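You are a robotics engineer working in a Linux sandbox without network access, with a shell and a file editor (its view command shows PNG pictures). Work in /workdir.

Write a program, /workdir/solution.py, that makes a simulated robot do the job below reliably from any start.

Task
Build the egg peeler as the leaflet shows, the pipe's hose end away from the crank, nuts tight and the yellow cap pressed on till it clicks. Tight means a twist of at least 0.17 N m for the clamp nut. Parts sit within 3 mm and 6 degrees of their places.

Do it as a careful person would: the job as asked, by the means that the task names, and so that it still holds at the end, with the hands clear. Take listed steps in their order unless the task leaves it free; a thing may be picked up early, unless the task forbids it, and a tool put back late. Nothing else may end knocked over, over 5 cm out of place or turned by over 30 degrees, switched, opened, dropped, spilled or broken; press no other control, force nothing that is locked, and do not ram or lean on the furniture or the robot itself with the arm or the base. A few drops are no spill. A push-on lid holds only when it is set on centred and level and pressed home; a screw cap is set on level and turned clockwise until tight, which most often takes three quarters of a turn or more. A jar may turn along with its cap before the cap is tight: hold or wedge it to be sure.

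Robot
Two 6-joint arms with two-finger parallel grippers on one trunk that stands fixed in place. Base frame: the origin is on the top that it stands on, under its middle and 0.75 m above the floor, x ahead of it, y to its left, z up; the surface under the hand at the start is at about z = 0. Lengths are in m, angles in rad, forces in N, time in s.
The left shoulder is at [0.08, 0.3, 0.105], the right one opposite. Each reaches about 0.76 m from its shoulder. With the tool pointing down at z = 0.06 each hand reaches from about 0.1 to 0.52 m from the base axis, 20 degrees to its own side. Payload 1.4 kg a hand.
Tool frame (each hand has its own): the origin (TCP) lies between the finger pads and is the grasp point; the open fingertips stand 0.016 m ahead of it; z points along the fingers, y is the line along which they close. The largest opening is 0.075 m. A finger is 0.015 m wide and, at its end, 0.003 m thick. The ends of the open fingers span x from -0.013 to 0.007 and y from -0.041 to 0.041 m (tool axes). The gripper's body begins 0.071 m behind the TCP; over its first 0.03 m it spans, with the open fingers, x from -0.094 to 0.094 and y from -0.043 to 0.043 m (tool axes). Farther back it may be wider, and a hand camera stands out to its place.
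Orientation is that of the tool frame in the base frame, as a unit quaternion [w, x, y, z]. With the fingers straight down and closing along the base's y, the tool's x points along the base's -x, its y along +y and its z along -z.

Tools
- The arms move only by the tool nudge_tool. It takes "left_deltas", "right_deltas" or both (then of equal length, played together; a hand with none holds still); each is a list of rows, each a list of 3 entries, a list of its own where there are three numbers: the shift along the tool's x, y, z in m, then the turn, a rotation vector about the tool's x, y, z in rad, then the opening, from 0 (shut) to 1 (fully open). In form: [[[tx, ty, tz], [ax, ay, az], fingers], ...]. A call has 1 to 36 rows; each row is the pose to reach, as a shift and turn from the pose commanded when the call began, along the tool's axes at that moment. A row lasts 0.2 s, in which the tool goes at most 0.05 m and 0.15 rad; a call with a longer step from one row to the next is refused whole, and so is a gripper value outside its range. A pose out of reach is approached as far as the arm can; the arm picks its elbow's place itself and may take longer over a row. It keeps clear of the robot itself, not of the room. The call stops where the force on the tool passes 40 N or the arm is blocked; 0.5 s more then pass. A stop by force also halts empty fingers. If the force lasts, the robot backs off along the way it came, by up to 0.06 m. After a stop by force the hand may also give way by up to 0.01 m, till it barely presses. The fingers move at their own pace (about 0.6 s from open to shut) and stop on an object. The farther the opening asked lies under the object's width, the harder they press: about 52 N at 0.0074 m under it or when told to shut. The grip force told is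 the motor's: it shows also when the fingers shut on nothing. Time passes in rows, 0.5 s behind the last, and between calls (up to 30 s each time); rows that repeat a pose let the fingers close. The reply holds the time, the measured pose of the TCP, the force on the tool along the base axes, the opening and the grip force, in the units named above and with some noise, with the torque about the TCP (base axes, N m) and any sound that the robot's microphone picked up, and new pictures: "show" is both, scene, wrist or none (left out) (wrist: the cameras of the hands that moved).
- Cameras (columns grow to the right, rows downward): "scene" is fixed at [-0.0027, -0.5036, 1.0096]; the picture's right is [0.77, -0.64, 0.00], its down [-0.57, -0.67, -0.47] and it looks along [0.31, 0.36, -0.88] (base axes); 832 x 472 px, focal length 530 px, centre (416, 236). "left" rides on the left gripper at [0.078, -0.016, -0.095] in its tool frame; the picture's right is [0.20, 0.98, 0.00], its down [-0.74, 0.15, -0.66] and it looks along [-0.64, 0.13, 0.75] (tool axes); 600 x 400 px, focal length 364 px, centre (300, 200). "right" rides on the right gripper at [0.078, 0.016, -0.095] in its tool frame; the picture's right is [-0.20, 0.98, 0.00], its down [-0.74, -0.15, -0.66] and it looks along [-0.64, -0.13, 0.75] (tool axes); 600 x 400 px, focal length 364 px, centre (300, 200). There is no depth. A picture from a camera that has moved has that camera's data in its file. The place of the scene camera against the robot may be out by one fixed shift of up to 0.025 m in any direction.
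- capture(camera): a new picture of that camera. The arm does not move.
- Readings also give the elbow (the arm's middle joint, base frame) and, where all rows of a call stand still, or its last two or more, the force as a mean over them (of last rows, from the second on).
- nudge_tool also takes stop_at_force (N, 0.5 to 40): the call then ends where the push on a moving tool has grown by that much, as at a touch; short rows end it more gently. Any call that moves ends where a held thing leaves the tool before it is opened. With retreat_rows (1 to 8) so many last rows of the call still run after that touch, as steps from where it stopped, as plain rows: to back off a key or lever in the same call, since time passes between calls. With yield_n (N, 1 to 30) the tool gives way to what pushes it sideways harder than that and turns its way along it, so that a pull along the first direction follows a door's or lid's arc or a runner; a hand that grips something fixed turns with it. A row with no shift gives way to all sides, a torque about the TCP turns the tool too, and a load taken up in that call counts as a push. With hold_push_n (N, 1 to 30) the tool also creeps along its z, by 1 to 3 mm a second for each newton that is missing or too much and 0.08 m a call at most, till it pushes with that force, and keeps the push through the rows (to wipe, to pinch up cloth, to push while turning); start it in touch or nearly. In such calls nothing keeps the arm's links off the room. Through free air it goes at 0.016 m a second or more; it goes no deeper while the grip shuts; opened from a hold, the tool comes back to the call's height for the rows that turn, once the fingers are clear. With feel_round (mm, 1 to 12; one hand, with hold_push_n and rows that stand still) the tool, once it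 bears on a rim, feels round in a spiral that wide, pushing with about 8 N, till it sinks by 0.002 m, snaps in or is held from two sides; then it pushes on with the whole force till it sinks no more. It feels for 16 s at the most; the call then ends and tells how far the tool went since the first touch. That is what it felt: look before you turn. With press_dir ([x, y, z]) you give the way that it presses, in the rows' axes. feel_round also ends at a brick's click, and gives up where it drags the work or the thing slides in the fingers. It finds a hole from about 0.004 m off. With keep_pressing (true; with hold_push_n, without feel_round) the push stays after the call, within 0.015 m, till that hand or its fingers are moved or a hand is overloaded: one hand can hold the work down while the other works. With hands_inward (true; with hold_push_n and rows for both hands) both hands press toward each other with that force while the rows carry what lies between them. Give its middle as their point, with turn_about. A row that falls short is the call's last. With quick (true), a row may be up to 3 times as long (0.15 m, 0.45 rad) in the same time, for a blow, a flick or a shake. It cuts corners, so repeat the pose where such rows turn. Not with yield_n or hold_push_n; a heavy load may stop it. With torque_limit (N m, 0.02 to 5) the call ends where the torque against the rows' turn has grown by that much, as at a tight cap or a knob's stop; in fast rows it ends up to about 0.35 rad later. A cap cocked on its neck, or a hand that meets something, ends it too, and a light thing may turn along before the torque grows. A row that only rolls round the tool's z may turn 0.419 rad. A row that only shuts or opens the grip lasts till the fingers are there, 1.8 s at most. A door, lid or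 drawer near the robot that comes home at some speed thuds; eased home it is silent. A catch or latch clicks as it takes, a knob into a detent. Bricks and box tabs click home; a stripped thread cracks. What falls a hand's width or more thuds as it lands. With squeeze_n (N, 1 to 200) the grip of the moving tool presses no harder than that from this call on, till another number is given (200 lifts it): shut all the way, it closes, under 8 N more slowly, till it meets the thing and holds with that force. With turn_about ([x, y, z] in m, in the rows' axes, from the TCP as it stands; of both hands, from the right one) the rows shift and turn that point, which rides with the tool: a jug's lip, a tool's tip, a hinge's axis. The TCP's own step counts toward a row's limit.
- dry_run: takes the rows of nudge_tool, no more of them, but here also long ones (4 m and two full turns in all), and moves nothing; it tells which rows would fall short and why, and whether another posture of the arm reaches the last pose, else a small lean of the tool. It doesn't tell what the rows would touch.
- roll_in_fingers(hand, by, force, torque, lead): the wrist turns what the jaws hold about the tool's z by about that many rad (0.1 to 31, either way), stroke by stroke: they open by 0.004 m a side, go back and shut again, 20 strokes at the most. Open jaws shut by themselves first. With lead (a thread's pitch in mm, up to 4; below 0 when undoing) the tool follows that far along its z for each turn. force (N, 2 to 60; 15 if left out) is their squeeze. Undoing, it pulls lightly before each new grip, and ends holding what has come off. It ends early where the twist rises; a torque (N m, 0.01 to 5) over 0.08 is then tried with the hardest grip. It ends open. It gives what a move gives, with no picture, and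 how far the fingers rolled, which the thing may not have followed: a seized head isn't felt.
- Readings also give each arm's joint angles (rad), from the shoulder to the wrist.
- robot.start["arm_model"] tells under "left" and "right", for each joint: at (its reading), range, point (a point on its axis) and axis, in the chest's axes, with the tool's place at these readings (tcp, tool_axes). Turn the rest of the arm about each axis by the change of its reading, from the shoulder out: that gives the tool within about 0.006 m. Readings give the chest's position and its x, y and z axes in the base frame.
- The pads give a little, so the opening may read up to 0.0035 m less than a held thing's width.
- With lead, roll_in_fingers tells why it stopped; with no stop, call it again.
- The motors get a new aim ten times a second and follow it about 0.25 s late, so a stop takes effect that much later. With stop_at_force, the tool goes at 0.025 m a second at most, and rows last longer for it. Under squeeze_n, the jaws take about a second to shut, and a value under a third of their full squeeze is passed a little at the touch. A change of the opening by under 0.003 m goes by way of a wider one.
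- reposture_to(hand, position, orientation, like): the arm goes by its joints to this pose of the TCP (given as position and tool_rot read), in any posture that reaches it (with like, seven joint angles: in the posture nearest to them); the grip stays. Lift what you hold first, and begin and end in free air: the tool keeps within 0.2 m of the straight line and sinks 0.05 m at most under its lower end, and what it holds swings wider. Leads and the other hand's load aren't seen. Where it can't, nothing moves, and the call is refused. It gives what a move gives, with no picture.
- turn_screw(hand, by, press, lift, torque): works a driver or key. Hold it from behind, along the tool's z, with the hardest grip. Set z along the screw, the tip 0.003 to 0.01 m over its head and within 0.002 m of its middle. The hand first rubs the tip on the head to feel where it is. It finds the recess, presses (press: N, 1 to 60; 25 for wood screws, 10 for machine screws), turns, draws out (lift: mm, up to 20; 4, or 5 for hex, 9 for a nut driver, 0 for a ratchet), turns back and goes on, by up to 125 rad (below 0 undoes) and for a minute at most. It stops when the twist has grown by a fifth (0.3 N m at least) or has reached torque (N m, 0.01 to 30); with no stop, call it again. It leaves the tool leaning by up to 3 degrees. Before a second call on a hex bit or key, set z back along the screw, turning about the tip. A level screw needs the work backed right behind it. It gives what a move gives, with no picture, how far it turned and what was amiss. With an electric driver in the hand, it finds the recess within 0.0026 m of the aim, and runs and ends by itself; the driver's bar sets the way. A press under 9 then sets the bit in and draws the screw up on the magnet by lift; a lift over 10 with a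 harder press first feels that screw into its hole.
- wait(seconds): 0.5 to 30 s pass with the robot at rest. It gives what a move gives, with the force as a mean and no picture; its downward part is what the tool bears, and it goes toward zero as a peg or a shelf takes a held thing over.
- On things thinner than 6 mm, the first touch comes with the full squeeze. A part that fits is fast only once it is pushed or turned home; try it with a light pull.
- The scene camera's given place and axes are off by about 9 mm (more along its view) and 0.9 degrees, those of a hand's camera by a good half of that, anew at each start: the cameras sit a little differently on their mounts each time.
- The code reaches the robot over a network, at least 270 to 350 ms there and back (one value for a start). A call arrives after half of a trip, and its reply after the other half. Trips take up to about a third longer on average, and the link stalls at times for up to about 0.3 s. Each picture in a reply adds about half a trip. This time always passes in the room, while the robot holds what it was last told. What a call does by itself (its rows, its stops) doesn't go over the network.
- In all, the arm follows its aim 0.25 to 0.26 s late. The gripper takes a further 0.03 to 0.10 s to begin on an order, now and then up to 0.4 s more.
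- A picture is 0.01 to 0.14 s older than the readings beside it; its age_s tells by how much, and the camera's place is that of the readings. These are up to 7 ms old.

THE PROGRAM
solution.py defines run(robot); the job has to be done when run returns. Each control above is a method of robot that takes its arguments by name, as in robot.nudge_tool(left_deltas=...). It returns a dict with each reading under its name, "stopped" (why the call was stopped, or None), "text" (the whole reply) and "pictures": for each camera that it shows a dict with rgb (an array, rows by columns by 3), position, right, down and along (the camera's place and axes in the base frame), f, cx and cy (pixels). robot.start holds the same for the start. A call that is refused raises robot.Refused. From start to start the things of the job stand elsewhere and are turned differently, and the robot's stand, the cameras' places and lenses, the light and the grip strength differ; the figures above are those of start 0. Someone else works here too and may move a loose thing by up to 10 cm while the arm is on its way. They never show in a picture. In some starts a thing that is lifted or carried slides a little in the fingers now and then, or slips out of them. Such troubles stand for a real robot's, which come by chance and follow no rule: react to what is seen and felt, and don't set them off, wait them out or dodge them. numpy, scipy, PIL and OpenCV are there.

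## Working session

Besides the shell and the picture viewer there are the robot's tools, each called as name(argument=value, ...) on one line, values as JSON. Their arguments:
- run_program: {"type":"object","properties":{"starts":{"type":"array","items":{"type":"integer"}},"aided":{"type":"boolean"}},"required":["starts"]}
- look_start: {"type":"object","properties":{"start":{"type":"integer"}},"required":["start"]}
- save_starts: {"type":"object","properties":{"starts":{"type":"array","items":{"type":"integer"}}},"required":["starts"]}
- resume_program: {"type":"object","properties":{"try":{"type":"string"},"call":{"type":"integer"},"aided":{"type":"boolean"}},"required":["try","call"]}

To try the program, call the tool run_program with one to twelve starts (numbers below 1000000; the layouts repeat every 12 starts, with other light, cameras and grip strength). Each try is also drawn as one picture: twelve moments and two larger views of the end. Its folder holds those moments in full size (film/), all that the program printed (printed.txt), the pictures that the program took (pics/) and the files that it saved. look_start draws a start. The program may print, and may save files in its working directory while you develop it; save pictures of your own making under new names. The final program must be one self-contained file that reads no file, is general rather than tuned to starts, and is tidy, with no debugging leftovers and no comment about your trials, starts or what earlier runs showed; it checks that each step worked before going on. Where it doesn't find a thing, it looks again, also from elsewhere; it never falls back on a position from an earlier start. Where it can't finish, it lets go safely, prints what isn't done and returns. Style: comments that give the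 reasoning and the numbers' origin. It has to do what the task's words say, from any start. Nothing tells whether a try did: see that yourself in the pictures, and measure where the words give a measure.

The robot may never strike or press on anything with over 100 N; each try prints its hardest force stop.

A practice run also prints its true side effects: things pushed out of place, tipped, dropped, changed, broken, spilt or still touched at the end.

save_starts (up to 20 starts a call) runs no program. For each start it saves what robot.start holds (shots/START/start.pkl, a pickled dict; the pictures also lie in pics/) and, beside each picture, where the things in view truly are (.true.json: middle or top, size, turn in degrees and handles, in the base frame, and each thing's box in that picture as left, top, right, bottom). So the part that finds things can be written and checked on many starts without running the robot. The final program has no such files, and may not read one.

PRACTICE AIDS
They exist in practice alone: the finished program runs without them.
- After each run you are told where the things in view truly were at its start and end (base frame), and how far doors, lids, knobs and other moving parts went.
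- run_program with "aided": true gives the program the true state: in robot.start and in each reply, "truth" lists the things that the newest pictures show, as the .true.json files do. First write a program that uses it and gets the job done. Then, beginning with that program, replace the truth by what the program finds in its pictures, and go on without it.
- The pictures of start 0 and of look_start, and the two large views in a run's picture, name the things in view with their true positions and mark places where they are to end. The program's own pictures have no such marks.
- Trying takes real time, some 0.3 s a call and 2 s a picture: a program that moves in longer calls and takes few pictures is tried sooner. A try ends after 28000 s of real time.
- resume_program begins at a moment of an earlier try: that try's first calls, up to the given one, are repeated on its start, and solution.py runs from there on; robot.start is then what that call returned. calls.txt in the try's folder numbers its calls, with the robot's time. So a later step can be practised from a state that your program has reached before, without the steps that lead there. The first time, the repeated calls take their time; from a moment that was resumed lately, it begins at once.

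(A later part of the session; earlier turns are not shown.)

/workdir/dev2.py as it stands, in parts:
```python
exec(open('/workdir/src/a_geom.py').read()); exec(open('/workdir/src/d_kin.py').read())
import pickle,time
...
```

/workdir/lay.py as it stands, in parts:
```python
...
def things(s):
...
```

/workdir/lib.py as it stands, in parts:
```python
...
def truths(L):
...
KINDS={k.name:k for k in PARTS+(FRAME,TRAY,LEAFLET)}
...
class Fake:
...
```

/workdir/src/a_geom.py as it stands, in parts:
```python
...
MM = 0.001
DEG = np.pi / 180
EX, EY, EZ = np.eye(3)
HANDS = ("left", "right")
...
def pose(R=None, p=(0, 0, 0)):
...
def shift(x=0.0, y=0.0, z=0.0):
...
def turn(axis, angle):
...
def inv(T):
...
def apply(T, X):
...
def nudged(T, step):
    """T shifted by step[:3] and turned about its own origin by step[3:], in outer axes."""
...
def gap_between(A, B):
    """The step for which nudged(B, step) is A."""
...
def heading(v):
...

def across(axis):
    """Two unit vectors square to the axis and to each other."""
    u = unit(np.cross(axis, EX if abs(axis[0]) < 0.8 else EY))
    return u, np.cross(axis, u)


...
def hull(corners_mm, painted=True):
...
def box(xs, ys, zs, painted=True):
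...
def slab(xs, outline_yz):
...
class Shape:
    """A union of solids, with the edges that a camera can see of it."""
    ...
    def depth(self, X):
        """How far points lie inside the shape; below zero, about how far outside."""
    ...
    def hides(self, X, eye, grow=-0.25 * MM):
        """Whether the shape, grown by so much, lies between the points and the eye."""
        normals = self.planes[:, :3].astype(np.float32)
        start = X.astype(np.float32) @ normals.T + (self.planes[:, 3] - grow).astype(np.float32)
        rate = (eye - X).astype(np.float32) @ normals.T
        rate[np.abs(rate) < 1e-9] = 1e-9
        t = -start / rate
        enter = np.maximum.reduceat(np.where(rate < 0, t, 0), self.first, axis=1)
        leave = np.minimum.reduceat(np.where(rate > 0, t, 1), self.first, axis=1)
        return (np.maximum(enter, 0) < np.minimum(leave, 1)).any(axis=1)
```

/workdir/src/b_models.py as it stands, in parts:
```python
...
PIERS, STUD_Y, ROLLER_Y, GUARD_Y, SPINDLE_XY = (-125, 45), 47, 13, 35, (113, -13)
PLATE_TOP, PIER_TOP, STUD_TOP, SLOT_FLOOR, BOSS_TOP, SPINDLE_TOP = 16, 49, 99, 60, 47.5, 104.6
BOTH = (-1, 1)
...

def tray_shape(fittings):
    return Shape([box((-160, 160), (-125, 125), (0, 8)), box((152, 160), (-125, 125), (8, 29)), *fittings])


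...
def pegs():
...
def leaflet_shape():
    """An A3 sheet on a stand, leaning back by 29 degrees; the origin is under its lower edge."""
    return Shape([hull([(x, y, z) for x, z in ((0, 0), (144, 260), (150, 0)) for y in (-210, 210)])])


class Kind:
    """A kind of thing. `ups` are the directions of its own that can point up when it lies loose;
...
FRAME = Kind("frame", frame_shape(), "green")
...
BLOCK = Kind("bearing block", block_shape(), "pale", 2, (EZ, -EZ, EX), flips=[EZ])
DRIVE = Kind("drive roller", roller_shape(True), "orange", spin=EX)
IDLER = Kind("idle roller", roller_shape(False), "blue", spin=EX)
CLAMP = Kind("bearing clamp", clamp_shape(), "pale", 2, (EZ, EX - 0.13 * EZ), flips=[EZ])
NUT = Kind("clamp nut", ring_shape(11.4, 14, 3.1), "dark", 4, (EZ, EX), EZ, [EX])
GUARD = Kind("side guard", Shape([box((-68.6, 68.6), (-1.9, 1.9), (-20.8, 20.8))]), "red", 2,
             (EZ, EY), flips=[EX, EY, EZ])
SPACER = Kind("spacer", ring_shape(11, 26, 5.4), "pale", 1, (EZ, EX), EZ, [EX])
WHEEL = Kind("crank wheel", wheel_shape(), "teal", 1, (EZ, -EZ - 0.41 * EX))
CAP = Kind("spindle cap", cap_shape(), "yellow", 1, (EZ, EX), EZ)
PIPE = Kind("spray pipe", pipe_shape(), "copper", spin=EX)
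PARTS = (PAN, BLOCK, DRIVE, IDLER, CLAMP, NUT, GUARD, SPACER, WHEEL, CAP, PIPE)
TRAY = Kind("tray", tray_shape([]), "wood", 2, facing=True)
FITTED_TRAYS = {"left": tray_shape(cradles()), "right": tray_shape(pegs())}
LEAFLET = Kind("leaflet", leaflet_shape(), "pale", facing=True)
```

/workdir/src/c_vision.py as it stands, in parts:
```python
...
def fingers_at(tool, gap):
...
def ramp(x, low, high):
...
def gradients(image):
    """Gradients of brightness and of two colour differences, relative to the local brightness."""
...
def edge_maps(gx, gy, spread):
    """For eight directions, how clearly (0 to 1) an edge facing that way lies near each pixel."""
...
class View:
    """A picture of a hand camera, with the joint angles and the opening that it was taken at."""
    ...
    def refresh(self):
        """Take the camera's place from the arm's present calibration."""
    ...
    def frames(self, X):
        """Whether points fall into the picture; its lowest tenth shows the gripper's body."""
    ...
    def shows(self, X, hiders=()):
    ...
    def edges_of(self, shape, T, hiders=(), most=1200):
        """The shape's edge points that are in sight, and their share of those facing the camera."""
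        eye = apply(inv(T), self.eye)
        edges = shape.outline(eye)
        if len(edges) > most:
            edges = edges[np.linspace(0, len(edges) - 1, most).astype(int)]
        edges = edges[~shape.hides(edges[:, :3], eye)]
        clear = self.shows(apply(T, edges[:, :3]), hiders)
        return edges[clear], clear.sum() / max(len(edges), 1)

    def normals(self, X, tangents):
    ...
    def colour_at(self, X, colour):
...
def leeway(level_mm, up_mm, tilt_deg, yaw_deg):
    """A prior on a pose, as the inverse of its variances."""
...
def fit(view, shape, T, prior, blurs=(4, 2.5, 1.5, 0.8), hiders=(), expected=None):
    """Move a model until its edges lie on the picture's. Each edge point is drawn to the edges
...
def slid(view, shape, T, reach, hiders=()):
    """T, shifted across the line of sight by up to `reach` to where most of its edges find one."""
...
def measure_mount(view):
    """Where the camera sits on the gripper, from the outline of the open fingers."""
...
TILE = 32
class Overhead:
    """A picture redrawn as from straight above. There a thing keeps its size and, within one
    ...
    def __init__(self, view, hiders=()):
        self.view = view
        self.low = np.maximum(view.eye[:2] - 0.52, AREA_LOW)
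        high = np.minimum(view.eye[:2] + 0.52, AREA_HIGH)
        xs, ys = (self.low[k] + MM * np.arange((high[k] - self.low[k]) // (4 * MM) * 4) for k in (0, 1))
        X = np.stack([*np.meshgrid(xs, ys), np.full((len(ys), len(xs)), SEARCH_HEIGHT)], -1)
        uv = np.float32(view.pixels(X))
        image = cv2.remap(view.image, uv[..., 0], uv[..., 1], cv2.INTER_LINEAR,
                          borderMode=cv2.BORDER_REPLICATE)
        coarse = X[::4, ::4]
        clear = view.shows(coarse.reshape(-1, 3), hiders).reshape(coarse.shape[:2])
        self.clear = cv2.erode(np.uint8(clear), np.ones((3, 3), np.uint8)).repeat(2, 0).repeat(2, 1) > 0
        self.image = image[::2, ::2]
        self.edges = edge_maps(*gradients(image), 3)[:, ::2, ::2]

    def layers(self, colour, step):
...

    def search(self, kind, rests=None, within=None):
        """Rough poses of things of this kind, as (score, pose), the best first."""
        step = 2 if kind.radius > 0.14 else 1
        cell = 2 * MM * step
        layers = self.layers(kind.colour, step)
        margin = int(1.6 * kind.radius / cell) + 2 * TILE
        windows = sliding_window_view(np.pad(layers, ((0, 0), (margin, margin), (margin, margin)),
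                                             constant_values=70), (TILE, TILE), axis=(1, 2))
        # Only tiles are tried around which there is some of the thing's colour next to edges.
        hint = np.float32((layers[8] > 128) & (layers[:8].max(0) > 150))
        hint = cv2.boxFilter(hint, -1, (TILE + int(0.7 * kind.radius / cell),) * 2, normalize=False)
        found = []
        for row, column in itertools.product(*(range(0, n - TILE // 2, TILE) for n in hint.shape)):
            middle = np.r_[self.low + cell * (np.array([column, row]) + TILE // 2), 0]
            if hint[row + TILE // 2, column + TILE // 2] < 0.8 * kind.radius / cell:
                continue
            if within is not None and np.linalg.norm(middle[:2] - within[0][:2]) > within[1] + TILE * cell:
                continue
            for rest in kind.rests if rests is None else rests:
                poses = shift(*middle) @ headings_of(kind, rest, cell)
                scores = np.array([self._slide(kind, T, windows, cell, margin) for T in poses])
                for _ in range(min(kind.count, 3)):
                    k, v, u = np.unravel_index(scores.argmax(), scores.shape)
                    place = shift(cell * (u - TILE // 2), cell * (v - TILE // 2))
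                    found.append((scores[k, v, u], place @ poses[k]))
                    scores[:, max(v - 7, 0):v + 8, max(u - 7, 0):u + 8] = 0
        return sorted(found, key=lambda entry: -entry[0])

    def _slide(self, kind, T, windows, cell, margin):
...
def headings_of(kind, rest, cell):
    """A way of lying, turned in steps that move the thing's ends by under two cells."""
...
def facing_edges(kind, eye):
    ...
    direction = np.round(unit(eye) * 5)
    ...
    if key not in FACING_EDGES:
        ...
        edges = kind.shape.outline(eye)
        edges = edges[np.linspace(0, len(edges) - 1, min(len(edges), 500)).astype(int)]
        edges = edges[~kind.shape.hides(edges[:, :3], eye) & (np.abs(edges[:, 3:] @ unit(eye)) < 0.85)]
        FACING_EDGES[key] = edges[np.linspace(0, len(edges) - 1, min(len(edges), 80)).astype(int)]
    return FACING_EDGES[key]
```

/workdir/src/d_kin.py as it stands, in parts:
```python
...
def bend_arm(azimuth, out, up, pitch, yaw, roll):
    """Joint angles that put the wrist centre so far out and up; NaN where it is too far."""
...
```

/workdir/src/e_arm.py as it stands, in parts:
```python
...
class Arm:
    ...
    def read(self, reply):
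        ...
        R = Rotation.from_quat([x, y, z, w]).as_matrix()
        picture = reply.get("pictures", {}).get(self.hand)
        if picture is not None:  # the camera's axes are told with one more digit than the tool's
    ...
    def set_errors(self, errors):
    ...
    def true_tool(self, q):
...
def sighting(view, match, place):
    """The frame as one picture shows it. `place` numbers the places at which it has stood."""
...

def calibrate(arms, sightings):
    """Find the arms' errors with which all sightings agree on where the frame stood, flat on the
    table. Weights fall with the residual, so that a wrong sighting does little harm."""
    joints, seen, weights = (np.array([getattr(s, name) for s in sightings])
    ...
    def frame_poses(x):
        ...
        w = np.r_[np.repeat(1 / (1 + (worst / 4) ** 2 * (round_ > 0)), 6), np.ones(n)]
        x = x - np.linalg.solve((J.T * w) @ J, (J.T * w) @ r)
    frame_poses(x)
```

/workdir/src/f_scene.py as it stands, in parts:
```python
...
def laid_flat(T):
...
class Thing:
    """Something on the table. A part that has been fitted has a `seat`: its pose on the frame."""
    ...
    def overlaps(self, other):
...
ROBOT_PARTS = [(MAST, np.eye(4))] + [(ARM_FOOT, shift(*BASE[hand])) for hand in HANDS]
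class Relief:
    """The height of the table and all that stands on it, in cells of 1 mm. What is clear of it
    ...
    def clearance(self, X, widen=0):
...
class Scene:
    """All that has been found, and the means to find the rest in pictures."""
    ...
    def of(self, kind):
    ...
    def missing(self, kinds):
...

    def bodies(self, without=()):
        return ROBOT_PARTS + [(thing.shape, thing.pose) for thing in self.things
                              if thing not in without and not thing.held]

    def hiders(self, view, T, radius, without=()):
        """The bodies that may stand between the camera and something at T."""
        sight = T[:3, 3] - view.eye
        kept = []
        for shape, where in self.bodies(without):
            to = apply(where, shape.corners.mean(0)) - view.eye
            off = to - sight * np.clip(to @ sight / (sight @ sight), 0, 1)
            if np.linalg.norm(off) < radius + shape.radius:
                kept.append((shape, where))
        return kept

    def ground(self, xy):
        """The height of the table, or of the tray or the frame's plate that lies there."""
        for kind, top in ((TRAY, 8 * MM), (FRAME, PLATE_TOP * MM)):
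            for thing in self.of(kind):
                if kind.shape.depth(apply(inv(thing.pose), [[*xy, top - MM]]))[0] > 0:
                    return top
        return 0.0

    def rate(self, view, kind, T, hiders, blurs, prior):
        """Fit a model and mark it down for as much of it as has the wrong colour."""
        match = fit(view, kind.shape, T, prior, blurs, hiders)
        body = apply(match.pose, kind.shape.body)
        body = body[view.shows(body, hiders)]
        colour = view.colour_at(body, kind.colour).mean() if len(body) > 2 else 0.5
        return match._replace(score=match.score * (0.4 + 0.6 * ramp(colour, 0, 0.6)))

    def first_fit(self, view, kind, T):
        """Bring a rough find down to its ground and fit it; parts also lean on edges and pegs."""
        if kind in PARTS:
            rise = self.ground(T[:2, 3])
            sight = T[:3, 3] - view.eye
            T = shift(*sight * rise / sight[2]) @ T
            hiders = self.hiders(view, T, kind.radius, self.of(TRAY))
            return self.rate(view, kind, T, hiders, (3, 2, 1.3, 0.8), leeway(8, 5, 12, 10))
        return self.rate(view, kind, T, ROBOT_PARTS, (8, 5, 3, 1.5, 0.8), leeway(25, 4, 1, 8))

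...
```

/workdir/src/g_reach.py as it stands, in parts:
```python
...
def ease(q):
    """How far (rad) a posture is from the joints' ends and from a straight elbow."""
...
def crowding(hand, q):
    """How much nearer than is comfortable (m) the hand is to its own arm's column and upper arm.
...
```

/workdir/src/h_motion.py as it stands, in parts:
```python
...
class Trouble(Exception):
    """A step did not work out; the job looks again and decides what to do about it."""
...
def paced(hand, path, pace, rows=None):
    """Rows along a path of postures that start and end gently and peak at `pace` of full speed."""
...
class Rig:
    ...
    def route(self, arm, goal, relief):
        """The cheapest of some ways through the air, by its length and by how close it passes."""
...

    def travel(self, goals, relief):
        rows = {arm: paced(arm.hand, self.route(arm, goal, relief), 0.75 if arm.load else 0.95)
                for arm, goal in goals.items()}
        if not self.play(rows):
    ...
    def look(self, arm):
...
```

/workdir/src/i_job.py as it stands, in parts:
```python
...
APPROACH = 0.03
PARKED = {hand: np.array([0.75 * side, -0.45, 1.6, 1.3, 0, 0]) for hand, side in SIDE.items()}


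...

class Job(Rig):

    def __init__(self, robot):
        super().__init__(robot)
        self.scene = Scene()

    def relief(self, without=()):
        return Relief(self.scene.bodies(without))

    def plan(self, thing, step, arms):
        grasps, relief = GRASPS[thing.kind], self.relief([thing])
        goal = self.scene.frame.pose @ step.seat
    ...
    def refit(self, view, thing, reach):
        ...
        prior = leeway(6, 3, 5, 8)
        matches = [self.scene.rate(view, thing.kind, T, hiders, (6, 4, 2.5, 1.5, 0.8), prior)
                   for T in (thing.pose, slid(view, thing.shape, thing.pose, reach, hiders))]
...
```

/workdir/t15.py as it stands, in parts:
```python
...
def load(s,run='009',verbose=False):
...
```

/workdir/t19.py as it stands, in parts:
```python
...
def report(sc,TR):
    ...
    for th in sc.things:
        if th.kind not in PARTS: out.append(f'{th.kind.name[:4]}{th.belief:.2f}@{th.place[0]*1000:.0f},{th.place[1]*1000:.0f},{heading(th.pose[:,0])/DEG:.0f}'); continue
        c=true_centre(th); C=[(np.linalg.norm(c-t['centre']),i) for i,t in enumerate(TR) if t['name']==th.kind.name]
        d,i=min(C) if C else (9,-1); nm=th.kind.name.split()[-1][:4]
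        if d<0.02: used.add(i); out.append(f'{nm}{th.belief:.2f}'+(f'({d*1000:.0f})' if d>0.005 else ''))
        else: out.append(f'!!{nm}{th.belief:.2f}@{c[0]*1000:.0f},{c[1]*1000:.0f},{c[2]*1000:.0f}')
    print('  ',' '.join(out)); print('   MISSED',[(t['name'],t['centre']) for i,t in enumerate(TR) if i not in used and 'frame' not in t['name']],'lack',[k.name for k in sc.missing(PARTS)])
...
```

View /workdir/v/a.png

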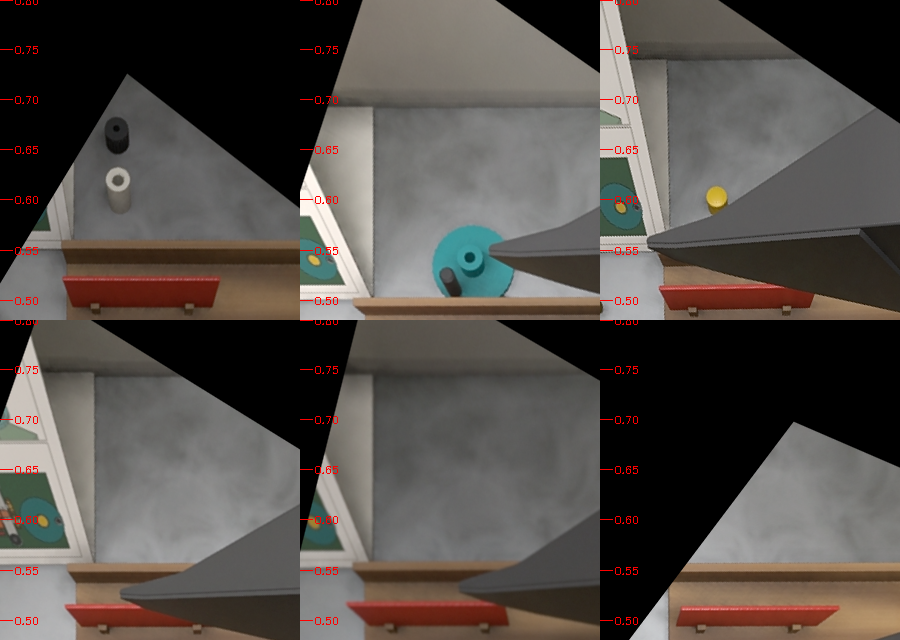

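```bash
cd /workdir; python - <<'EOF'
def sub(f,a,b):
    s=open(f).read(); assert s.count(a)==1,(f,a,s.count(a)); open(f,'w').write(s.replace(a,b))
sub('src/b_models.py','''    """An A3 sheet on a stand, leaning back by 29 degrees; the origin is under its lower edge."""
    return Shape([hull([(x, y, z) for x, z in ((0, 0), (144, 260), (150, 0)) for y in (-210, 210)])])
''','''    """An A3 sheet on a stand, leaning back by 29 degrees; the origin is under its lower edge."""
    return Shape([hull([(x + back, y, z) for x, z in ((0, 2), (147, 267)) for back in (0, 2) for y in (-210, 210)])])
''')
sub('src/b_models.py','''LEAFLET = Kind("leaflet", leaflet_shape(), "pale", facing=True)
''','''LEAFLET = Kind("leaflet", leaflet_shape(), "pale", facing=True)
WALL = Shape([box((188, 230), (-700, 700), (0, 500))])  # behind the leaflet, in its axes

# Where the long parts lie on the trays while they are in their cradles and holders (mm).
CRADLED = {DRIVE: [(-11, 12, 26)], IDLER: [(44, 12.5, 26)], PIPE: [(101, -12.7, 28)],
           GUARD: [(55, 50, 31), (110, 50, 31)]}
''')
sub('src/a_geom.py','''        return (np.maximum(enter, 0) < np.minimum(leave, 1)).any(axis=1)
''','''        return (np.maximum(enter, 0) < np.minimum(leave, 1)).any(axis=1)


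class Group:
    """Shapes at fixed poses, which can be fitted to a picture as one."""

    def __init__(self, members):
        self.members = [(shape, T, inv(T)) for shape, T in members]

    def outline(self, eye):
        parts = [(shape.outline(apply(back, eye)), T) for shape, T, back in self.members]
        return np.vstack([np.c_[apply(T, e[:, :3]), e[:, 3:] @ T[:3, :3].T] for e, T in parts])

    def hides(self, X, eye):
        return np.any([shape.hides(apply(back, X), apply(back, eye)) for shape, _, back in self.members], axis=0)
''')
sub('src/c_vision.py','''        edges = shape.outline(eye)
        if len(edges) > most:
            edges = edges[np.linspace(0, len(edges) - 1, most).astype(int)]
        edges = edges[~shape.hides(edges[:, :3], eye)]
        clear = self.shows(apply(T, edges[:, :3]), hiders)
        return edges[clear], clear.sum() / max(len(edges), 1)
''','''        edges = shape.outline(eye)
        framed = self.frames(apply(T, edges[:, :3]))
        edges = thinned(edges[framed], most)
        edges = edges[~shape.hides(edges[:, :3], eye)]
        clear = self.shows(apply(T, edges[:, :3]), hiders)
        return edges[clear], framed.mean() * clear.sum() / max(len(edges), 1)
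''')
sub('src/c_vision.py','''        edges = edges[np.linspace(0, len(edges) - 1, min(len(edges), 500)).astype(int)]
''','''        edges = thinned(edges, 500)
''')
sub('src/c_vision.py','''edges[np.linspace(0, len(edges) - 1, min(len(edges), 80)).astype(int)]''','thinned(edges, 80)')
sub('src/a_geom.py','''def across(axis):''','''def thinned(rows, most):
    return rows[np.linspace(0, len(rows) - 1, min(len(rows), most)).astype(int)]


def across(axis):''')
sub('src/c_vision.py','''    def search(self, kind, rests=None, within=None):
        """Rough poses of things of this kind, as (score, pose), the best first."""
''','''    def search(self, kind, rest):
        """Rough poses of things of this kind that lie in its rest of that number, as (score, pose)."""
        if (kind, rest) not in self.found:
            found = self._search(kind, kind.rests[rest])
            self.found[kind, rest] = sorted(found, key=lambda entry: -entry[0])[:3 + 3 * kind.count]
        return self.found[kind, rest]

    def _search(self, kind, rest):
''')
sub('src/c_vision.py','''            if within is not None and np.linalg.norm(middle[:2] - within[0][:2]) > within[1] + TILE * cell:
                continue
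            for rest in kind.rests if rests is None else rests:
                poses = shift(*middle) @ headings_of(kind, rest, cell)
                scores = np.array([self._slide(kind, T, windows, cell, margin) for T in poses])
                for _ in range(min(kind.count, 3)):
                    k, v, u = np.unravel_index(scores.argmax(), scores.shape)
                    place = shift(cell * (u - TILE // 2), cell * (v - TILE // 2))
                    found.append((scores[k, v, u], place @ poses[k]))
                    scores[:, max(v - 7, 0):v + 8, max(u - 7, 0):u + 8] = 0
        return sorted(found, key=lambda entry: -entry[0])
''','''            poses = shift(*middle) @ headings_of(kind, rest, cell)
            scores = np.array([self._slide(kind, T, windows, cell, margin) for T in poses])
            for _ in range(min(kind.count, 3)):
                k, v, u = np.unravel_index(scores.argmax(), scores.shape)
                place = shift(cell * (u - TILE // 2), cell * (v - TILE // 2))
                found.append((scores[k, v, u], place @ poses[k]))
                scores[:, max(v - 7, 0):v + 8, max(u - 7, 0):u + 8] = 0
        return found
''')
sub('src/c_vision.py','''        self.edges = edge_maps(*gradients(image), 3)[:, ::2, ::2]
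''','''        self.edges = edge_maps(*gradients(image), 3)[:, ::2, ::2].copy()
        self.found = {}
''')
sub('src/c_vision.py','self.image = image[::2, ::2]\n','self.image = image[::2, ::2].copy()\n')
sub('src/e_arm.py','''        x = x - np.linalg.solve((J.T * w) @ J, (J.T * w) @ r)
    frame_poses(x)
''','''        x = x - np.linalg.solve((J.T * w) @ J, (J.T * w) @ r)
    frame_poses(x)
    return shift(*x[-3:-1] * MM) @ turn(EZ, x[-1] * DEG)
''')
sub('src/e_arm.py','''    table. Weights fall with the residual, so that a wrong sighting does little harm."""''','''    table, and return its last place. Weights fall with the residual, so that a wrong sighting
    does little harm."""''')
s=open('src/f_scene.py').read(); i=s.index('    def bodies(self')
s=s[:i]+'''    def bodies(self, without=()):
        return (ROBOT_PARTS + [(WALL, leaflet.pose) for leaflet in self.of(LEAFLET)]
                + [(thing.shape, thing.pose) for thing in self.things if thing not in without and not thing.held])

    def hiders(self, view, T, radius, without=()):
        """The bodies that may stand between the camera and something at T."""
        sight = T[:3, 3] - view.eye
        kept = []
        for shape, where in self.bodies(without):
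            to = apply(where, shape.corners.mean(0)) - view.eye
            off = to - sight * np.clip(to @ sight / (sight @ sight), 0, 1)
            if np.linalg.norm(off) < radius + shape.radius and shape is not WALL:
                kept.append((shape, where))
        return kept

    def ground(self, xy):
        """The height of the table, or of the tray or the frame's plate that lies there."""
        for kind, top in ((TRAY, 8 * MM), (FRAME, PLATE_TOP * MM)):
            for thing in self.of(kind):
                if kind.shape.depth(apply(inv(thing.pose), [[*xy, thing.place[2] + top - MM]]))[0] > 0:
                    return top
        return 0.0

    def first_fit(self, view, kind, T):
        """Bring a rough find down to its ground and fit it; parts also lean on edges and pegs."""
        if kind in PARTS:
            sight = T[:3, 3] - view.eye
            T = shift(*sight * self.ground(T[:2, 3]) / sight[2]) @ T
            hiders = self.hiders(view, T, kind.radius, self.of(TRAY))
            return rate(view, kind, T, hiders, (3, 2, 1.3, 0.8), leeway(8, 3, 12, 10))
        return rate(view, kind, T, ROBOT_PARTS, (8, 5, 3, 1.5, 0.8), leeway(25, 1, 0.3, 8))

    def weigh(self, kind, T, views):
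        """A thing at about T as all views together show it, with how well they bear it out."""
        total, weight, information, pull = 0, 0.35, leeway(20, 5, 15, 15), np.zeros(6)
        body = apply(T, kind.shape.body)
        worths = [view.shows(body).mean() ** 2 * min(1, (0.4 / np.linalg.norm(T[:3, 3] - view.eye)) ** 3)
                  for view in views]
        for k in np.argsort(worths)[::-1][:min(5, np.count_nonzero(worths))]:
            view = views[k]
            hiders = self.hiders(view, T, kind.radius, self.of(TRAY)) if kind in PARTS else ROBOT_PARTS
            match = rate(view, kind, T, hiders, (4, 2.2, 1.2, 0.8), leeway(4, 3, 5, 4))
            worth = match.share ** 2 * min(1, (0.4 / np.linalg.norm(T[:3, 3] - view.eye)) ** 3)
            total, weight = total + worth * match.score, weight + worth
            if match.score > 0.4:
                known = np.linalg.inv(np.linalg.inv(match.certainty + leeway(40, 40, 60, 60))
                                      + np.linalg.inv(leeway(1.5, 1.5, 0.5, 0.5)))
                information, pull = information + known, pull + known @ gap_between(match.pose, T)
        T = nudged(T, np.linalg.solve(information, pull))
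        return Thing(kind, T if kind in PARTS else laid_flat(T), total / weight)

    def candidates(self, kind, rest, views, overheads):
        rough = sorted(((score, T, overhead.view) for overhead in overheads
                        for score, T in overhead.search(kind, rest) if score > 0.28), key=lambda entry: -entry[0])
        tried, found = [], []
        for _, T, view in rough[:10 + 8 * kind.count]:
            if any(kind.apart(T, other) < 9 * MM for other in tried):
                continue
            match = self.first_fit(view, kind, T)
            if match.score > 0.33 and self.has_room(Thing(kind, match.pose)):
                found.append(self.weigh(kind, match.pose, views))
                tried += [T, found[-1].pose] * bool(match.score > 0.6)
        return found

    def cradled(self, kind, views):
        places = [tray.pose @ shift(*np.array(place) * MM) @ turn(EZ, side * np.pi / 2)
                  for tray in self.of(TRAY) for place in CRADLED.get(kind, ()) for side in BOTH]
        return [self.weigh(kind, T, views) for T in places]

    def admit(self, found, least):
        for thing in sorted(found, key=lambda thing: -thing.belief):
            if thing.belief > least and self.missing([thing.kind]) and self.has_room(thing):
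                if thing.kind is TRAY:
                    thing.shape = FITTED_TRAYS["left" if thing.place[1] > 0 else "right"]
                self.things.append(thing)

    def find(self, kinds, views, overheads, least):
        """Add what is missing of these kinds and is borne out at least that well. Large things
        come first, so that none of their features is taken for a small thing, and the usual way
        of lying before the others."""
        doubtful = []
        for kind in sorted(self.missing(kinds), key=lambda kind: -kind.radius):
            found = self.cradled(kind, views)
            self.admit(found, max(least, CERTAIN))
            for rest in range(len(kind.rests)):
                if self.missing([kind]):
                    found += self.candidates(kind, rest, views, overheads)
                    self.admit(found, max(least, CERTAIN))
            doubtful += found
        self.admit(doubtful, least)

    def has_room(self, thing):
        if thing.kind in PARTS and any(np.mean(TRAY_RIM.depth(apply(inv(tray.pose) @ thing.pose, thing.shape.body))
                                               > -2 * MM) > 0.45 for tray in self.of(TRAY)):
            return False
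        solid = [other for other in self.things if other.kind is not TRAY or thing.kind is TRAY]
        ghosts = [other for other in self.mirages if other.kind is thing.kind]
        return not any(thing.overlaps(other) for other in solid + ghosts if not other.held)


def rate(view, kind, T, hiders, blurs, prior):
    """Fit a model and mark it down for as much of it as has the wrong colour."""
    match = fit(view, kind.shape, T, prior, blurs, hiders)
    body = apply(match.pose, kind.shape.body)
    body = body[view.shows(body, hiders)]
    colour = view.colour_at(body, kind.colour).mean() if len(body) > 2 else 0.5
    return match._replace(score=match.score * (0.4 + 0.6 * ramp(colour, 0, 0.6)))


CERTAIN = 0.56
'''
open('src/f_scene.py','w').write(s)
sub('src/b_models.py','''    return Shape([box((-160, 160), (-125, 125), (0, 8)), box((152, 160), (-125, 125), (8, 29)), *fittings])
''','''    return Shape([box((-160, 160), (-125, 125), (0, 8)), *TRAY_RIM.solids, *fittings])
''')
sub('src/b_models.py','''def tray_shape(fittings):''','''TRAY_RIM = Shape([box((152, 160), (-125, 125), (8, 29))])


def tray_shape(fittings):''')
s=open('src/i_job.py').read().replace('self.scene.rate(','rate(').replace('class Job(Rig):\n\n    def __init__(self, robot):\n        super().__init__(robot)\n        self.scene = Scene()\n','class Job(Lookout):\n').replace('''
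    def relief(self, without=()):
        return Relief(self.scene.bodies(without))
''','')
open('src/j_job.py','w').write(s); import os; os.remove('src/i_job.py')
EOF
cat > src/i_survey.py <<'EOF'


# ---------------------------------------------------------------- looking around

# Places on the table, 2 cm apart, that one of the arms can reach.
CELLS = np.array([(x, y, 0.012) for x in np.arange(0.02, 0.73, 0.02) for y in np.arange(-0.66, 0.67, 0.02)])
CELLS = CELLS[np.min([np.linalg.norm(CELLS - BASE[hand], axis=1) for hand in HANDS], axis=0) < 0.64]
CELLS = CELLS[np.min([np.linalg.norm(CELLS - T[:3, 3], axis=1) for _, T in ROBOT_PARTS], axis=0) > 0.06]

# Until they have been found, the frame and the parts may stand anywhere, and the leaflet anywhere
# at the back. While both arms move, each keeps to its half; else the other one is parked.
ANYTHING_LOW = (Shape([box((-100, 760), (-700, 700), (0, 108))]), np.eye(4))
ANY_LEAFLET = (Shape([slab((-700, 700), [(-480, 0), (-630, 270), (-760, 270), (-760, 0)])]), turn(EZ, np.pi / 2))
FENCE = Shape([box((-100, 430), (-40, 40), (0, 600))])
PARKED = {hand: np.array([0.8 * side, -0.45, 1.6, 1.3, 0, 0]) for hand, side in SIDE.items()}


def sharpness(points, cameras):
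    """How well, from 0 to 1, cameras [..., 4, 4] show things at points, by distance and slant."""
    sight = np.float32(points) - np.float32(cameras[..., None, :3, 3])
    far = np.linalg.norm(sight, axis=-1)
    return np.minimum((0.27 / far) ** 2, 1) * ramp(-sight[..., 2] / far, 0.2, 0.6)


class Viewpoints:
    """Postures from which one arm can look at the table, on its own side and over everything."""

    def __init__(self, arm):
        self.arm = arm
        low, high = (-1.7, 0.1, 0.24, 2.0, -1.0, -2.0), (1.7, 0.44, 0.52, 3.5, 1.0, 2.0)
        q = bend_arm(*np.random.default_rng(0).uniform(low, high, (40000, 6)).T)
        q = q[(ease(q) > 0.08) & (crowding(arm.hand, np.nan_to_num(q)) < -0.01)][:6000]
        relief = Relief(ROBOT_PARTS + [ANYTHING_LOW, ANY_LEAFLET, (FENCE, shift(y=-0.04 * SIDE[arm.hand]))])
        self.postures = q[clearance(relief, arm.true_tool(q), FULL_GAP, 14) > 0.03][:1500]
        # Directions from the camera, in steps of 10 pixels, in which the fingers leave the view free.
        slopes = np.stack([*np.meshgrid(np.arange(-29, 30), np.arange(-19, 16)), np.full((35, 59), 36.4)], -1)
        rays = apply(arm.mount, slopes.reshape(-1, 3))
        hidden = np.any([shape.hides(apply(inv(T), rays), apply(inv(T), arm.mount[:3, 3]), 3 * MM)
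                         for shape, T in fingers_at(np.eye(4), FULL_GAP)], axis=0)
        self.free = np.pad(~hidden.reshape(35, 59), 1)

    def sights(self, points):
        """How well each posture shows each point."""
        cameras = np.float32(self.arm.true_tool(self.postures) @ self.arm.mount)
        X = (np.float32(points) - cameras[:, None, :3, 3]) @ cameras[:, :3, :3]
        u, v = (np.clip(36.4 * X[..., k] / np.maximum(X[..., 2], 1e-3) + middle, 0, 2 * middle).astype(int)
                for k, middle in ((0, 30), (1, 20)))
        return self.free[np.minimum(v, 36), u] * sharpness(points, cameras)


class Lookout(Rig):
    """The robot with its picture of the table, and the ways to keep that up to date."""

    def __init__(self, robot):
        super().__init__(robot)
        self.scene = Scene()
        self.viewpoints = {arm: Viewpoints(arm) for arm in self.arms}
        self.sightings = []
        self.frame_places = 0  # how often the frame has been moved

    def relief(self, arm=None, without=(), fence=0.29):
        """What an arm has to keep clear of; the other arm is beyond a fence, that far over."""
        bodies = self.scene.bodies(without) + [ANY_LEAFLET] * bool(self.scene.missing([LEAFLET]))
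        bodies += [ANYTHING_LOW] * bool(self.scene.missing([FRAME]))
        return Relief(bodies + ([(FENCE, shift(y=-fence * SIDE[arm.hand]))] if arm else []))

    def look_from(self, goals):
        """Send arms to postures on their own sides, and take a picture with each."""
        self.travel({arm: (q, self.relief(arm, fence=0.04 if len(goals) > 1 else 0.29)) for arm, q in goals.items()})
        return [self.look(arm) for arm in goals]

    def look_at(self, unseen, arms):
        """Take the pictures that show the most of what is unseen (a weight for each of CELLS,
        which is lowered by as much as they do show)."""
        goals, left, open_ = {}, unseen.copy(), unseen > 0.02 * unseen.max()
        for arm in arms:
            points = self.viewpoints[arm]
            sights = points.sights(CELLS[open_])
            way = np.abs(points.postures - arm.joints).max(1)
            best = (sights @ np.float32(left[open_]) * (1 - 0.04 * way)).argmax()
            goals[arm] = points.postures[best]
            left[open_] *= 1 - 0.8 * sights[best]
        views = self.look_from(goals)
        for view in views:
            # What was expected but hidden is lowered a little too, or the same view would come again.
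            shown = 0.2 * view.frames(CELLS) + 0.8 * view.shows(CELLS, self.scene.bodies(self.scene.of(TRAY)))
            unseen *= 1 - 0.8 * shown * sharpness(CELLS, view.pose)
        return views

    def survey(self):
        views = self.find_frame()
        views += self.study_frame()
        unseen = np.ones(len(CELLS))
        for view in views:
            view.refresh()
            unseen *= 1 - 0.8 * view.shows(CELLS, self.scene.bodies()) * sharpness(CELLS, view.pose)
        for _ in range(4):
            views += self.look_at(unseen, self.arms)
        self.views = views
        self.search((TRAY, LEAFLET, *PARTS), unseen, views)

    def find_frame(self):
        """Look at the middle of the table till the frame shows whole. The first pictures also
        tell where each camera sits on its gripper."""
        unseen = np.exp(-0.5 * (((CELLS - [0.35, 0, 0]) / [0.12, 0.17, 1]) ** 2).sum(1))
        views, mounts, found = [], {}, []
        for round_ in range(8):
            new = self.look_at(unseen, self.arms)
            views += new
            for view in new:
                mount, score = measure_mount(view)
                if score > mounts.get(view.arm, 0):
                    mounts[view.arm], view.arm.measured_mount = score, mount
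                    view.arm.set_errors(view.arm.errors)
                view.refresh()
                for _, T in Overhead(view, ROBOT_PARTS).search(FRAME, 0)[:3]:
                    found += [(rate(view, FRAME, U, ROBOT_PARTS, (8, 5, 3, 1.5, 0.8), UNCALIBRATED), view)
                              for U in (T, T @ shift(sum(PIERS) * MM) @ turn(EZ, np.pi))]
            match, view = max(found, key=lambda entry: entry[0].score * ramp(entry[0].share, 0.3, 0.9))
            if round_ > 0 and match.score * ramp(match.share, 0.3, 0.9) > 0.68 - 0.03 * round_:
                self.sightings.append(sighting(view, match, 0))
                self.scene.things.append(Thing(FRAME, calibrate(self.arms, self.sightings)))
                self.sight_frame([other for other in views if other is not view])
                return views
        raise Trouble("the frame is not to be seen")

    def sight_frame(self, views):
        """Calibrate the arms further with those of the views that show the frame well."""
        frame = self.scene.frame
        for view in views:
            view.refresh()
            matches = [rate(view, FRAME, T, ROBOT_PARTS, (8, 5, 3, 1.5, 0.8), UNCALIBRATED)
                       for T in (frame.pose, slid(view, FRAME.shape, frame.pose, 0.04))]
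            match = max(matches, key=lambda match: match.score)
            if match.score > 0.6 and match.share > 0.4:
                self.sightings.append(sighting(view, match, self.frame_places))
                frame.pose = calibrate(self.arms, self.sightings)

    def study_frame(self):
        """Look at the frame from postures that differ as much as they can in every joint."""
        views, tried = [], {arm: [s.joints for s in self.sightings if s.arm is arm] for arm in self.arms}
        for round_ in range(7):
            if round_ >= 3 and min(sum(s.arm is arm for s in self.sightings) for arm in self.arms) >= 5:
                break
            goals = {}
            for arm, points in self.viewpoints.items():
                sights = points.sights(apply(self.scene.frame.pose, thinned(FRAME.shape.edges, 60)[:, :3]))
                worth = (sights > 0).mean(1) ** 3 * sights.mean(1) ** 0.5
                good = points.postures[np.argsort(worth)[-70:]]
                apart = (good[:, None] - np.array(tried[arm] + [np.full(6, 9)])) * [1, 1, 1, 1, 1, 0.4]
                goals[arm] = good[np.linalg.norm(apart, axis=2).min(1).argmax()]
                tried[arm].append(goals[arm])
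            views += self.look_from(goals)
            self.sight_frame(views[-2:])
        return views

    def search(self, kinds, unseen, views):
        """Find what is missing of these kinds, in the views given and in as many more as it takes.
        The longer it takes, the fainter a find will do; each is checked from close by later."""
        overheads = []
        for least in (0.56, 0.54, 0.5, 0.46, 0.42, 0.38, 0.34, 0.34):
            hiders = self.scene.bodies(self.scene.of(TRAY))
            overheads += [Overhead(view, hiders) for view in views[len(overheads):]]
            self.scene.find([kind for kind in kinds if kind.facing], views, overheads, least - 0.14)
            self.scene.find([kind for kind in kinds if not kind.facing], views, overheads, least)
            if not self.scene.missing(kinds):
                return
            for _ in range(2):
                views += self.look_at(unseen, self.arms)


UNCALIBRATED = leeway(30, 30, 6, 10)  # how far off a picture can be before the arm is calibrated
EOF
python - <<'EOF'
def sub(f,a,b):
    s=open(f).read(); assert s.count(a)==1,(f,a,s.count(a)); open(f,'w').write(s.replace(a,b))
sub('/workdir/src/h_motion.py','''    def travel(self, goals, relief):
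        rows = {arm: paced(arm.hand, self.route(arm, goal, relief), 0.75 if arm.load else 0.95)
                for arm, goal in goals.items()}''','''    def travel(self, goals):
        """Move arms through the air; each has a goal posture and a relief to keep clear of."""
        rows = {arm: paced(arm.hand, self.route(arm, *goal), 0.75 if arm.load else 0.95)
                for arm, goal in goals.items()}''')
sub('/workdir/src/j_job.py','''PARKED = {hand: np.array([0.75 * side, -0.45, 1.6, 1.3, 0, 0]) for hand, side in SIDE.items()}
''','')
sub('/workdir/src/j_job.py','self.relief([thing])','self.relief(None, [thing])')
EOF
cat > devtools.py <<'EOF'
from lib import *
OFF={'drive roller':14,'idle roller':3.5,'spray pipe':-15.7}
def true_centre(th):
    k=th.kind; c={'bearing clamp':(0,0,12),'crank wheel':(0,0,10)}.get(k.name,(OFF.get(k.name,0),0,0)); return apply(th.pose,np.array(c)*MM)
def report(sc,TR):
    used=set(); out=[]
    for th in sc.things:
        if th.kind not in PARTS: out.append(f'{th.kind.name[:4]}{th.belief:.2f}@{th.place[0]*1000:.0f},{th.place[1]*1000:.0f},{heading(th.pose[:,0])/DEG:.0f}'); continue
        c=true_centre(th); C=[(np.linalg.norm(c-t['centre']),i) for i,t in enumerate(TR) if t['name']==th.kind.name]
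        d,i=min(C) if C else (9,-1); nm=th.kind.name.split()[-1][:4]
        if d<0.02: used.add(i); out.append(f'{nm}{th.belief:.2f}'+(f'({d*1000:.0f})' if d>0.004 else ''))
        else: out.append(f'!!{nm}{th.belief:.2f}@{c[0]*1000:.0f},{c[1]*1000:.0f},{c[2]*1000:.0f}')
    print('  ',' '.join(out)); print('   MISSED',[(t['name'],t['centre']) for i,t in enumerate(TR) if i not in used and t['name'] in KINDS and 'frame' not in t['name']],'lack',[k.name for k in sc.missing(PARTS)])
class Spy:
    """wraps the robot: keeps replies"""
    def __init__(s,r): s._r=r; s.start=r.start; s.Refused=r.Refused; s.log=[r.start]; s.n=0
    def __getattr__(s,n):
        f=getattr(s._r,n)
        def g(**kw):
            r=f(**kw); s.n+=1; r['call']=(s.n,n,{k:v for k,v in kw.items() if 'deltas' not in k}); s.log.append(r); return r
        return g
import io
class _P(pickle.Pickler):
    def persistent_id(s,o):
        if isinstance(o,Kind): return ('k',o.name)
        if isinstance(o,Shape):
            for k in KINDS.values():
                if k.shape is o: return ('s',k.name)
            for h,x in FITTED_TRAYS.items():
                if x is o: return ('t',h)
        if isinstance(o,(Spy,Fake)): return ('r',0)
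        if isinstance(o,(View,Overhead,Relief)): return ('n',0)
class _U(pickle.Unpickler):
    def persistent_load(s,p): return {'k':lambda:KINDS[p[1]],'s':lambda:KINDS[p[1]].shape,'t':lambda:FITTED_TRAYS[p[1]],'r':lambda:s.robot,'n':lambda:None}[p[0]]()
def save_job(J,f):
    with open(f,'wb') as o: _P(o).dump(J)
def open_job(f,robot):
    with open(f,'rb') as o: u=_U(o); u.robot=robot; return u.load()
def views_of(L,J):
    V=[]
    for r in L[1:]:
        for arm in J.arms:
            if arm.hand in r.get('pictures',{}): arm.read(r); V.append(View(r['pictures'][arm.hand],arm,arm.joints,arm.gap)); V[-1].n=r['call'][0]
    return V
EOF
cat > solution.py <<'EOF'
import sys; sys.path.insert(0,'/workdir')
from devtools import *
def run(robot):
    robot=Spy(robot); t=time.process_time(); J=Job(robot)
    try: J.survey()
    finally:
        pickle.dump(robot.log,open('log.pkl','wb')); save_job(J,'job.pkl')
        print(f'cpu {time.process_time()-t:.0f} views',sum('pictures' in r and len(r['pictures']) for r in robot.log[1:]),'sightings',[sum(s.arm is a for s in J.sightings) for a in J.arms],'calls',robot.n); report(J.scene,truths(robot.log))
EOF
python -c "
from devtools import *
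t=time.time(); J=Job(Fake(1)); print(time.time()-t,[len(v.postures) for v in J.viewpoints.values()],len(CELLS))
t=time.time(); s=J.viewpoints[J.arms[0]].sights(CELLS); s2=J.viewpoints[J.arms[1]].sights(CELLS); print(time.time()-t,s.shape); m=np.maximum(s.max(0),s2.max(0)); print(np.sort(m)[[0,10,50,100,300]], CELLS[m.argsort()[:5]])
t=time.time(); p=J.route(J.arms[0],J.viewpoints[J.arms[0]].postures[0],J.relief(J.arms[0],fence=.04)); print(time.time()-t,p[::12],len(paced('left',p,.95)))
"
```

```text
0.6101453304290771 [1500, 1500] 2139
0.6191098690032959 (1500, 2139)
[0.17 0.49 0.55 0.59 0.71] [[ 0.02 -0.38  0.01]
 [ 0.02  0.24  0.01]
 [ 0.02 -0.36  0.01]
 [ 0.04  0.24  0.01]
 [ 0.08 -0.36  0.01]]
0.09404134750366211 [[-0.01  0.45  1.3   1.41  0.   -0.  ]
 [-0.01  0.35  1.3   1.41  0.   -0.  ]
 [ 0.47 -0.59  2.35  0.31  0.5   1.65]
 [ 0.47 -0.57  2.55  0.04  0.63  1.65]] 24
```

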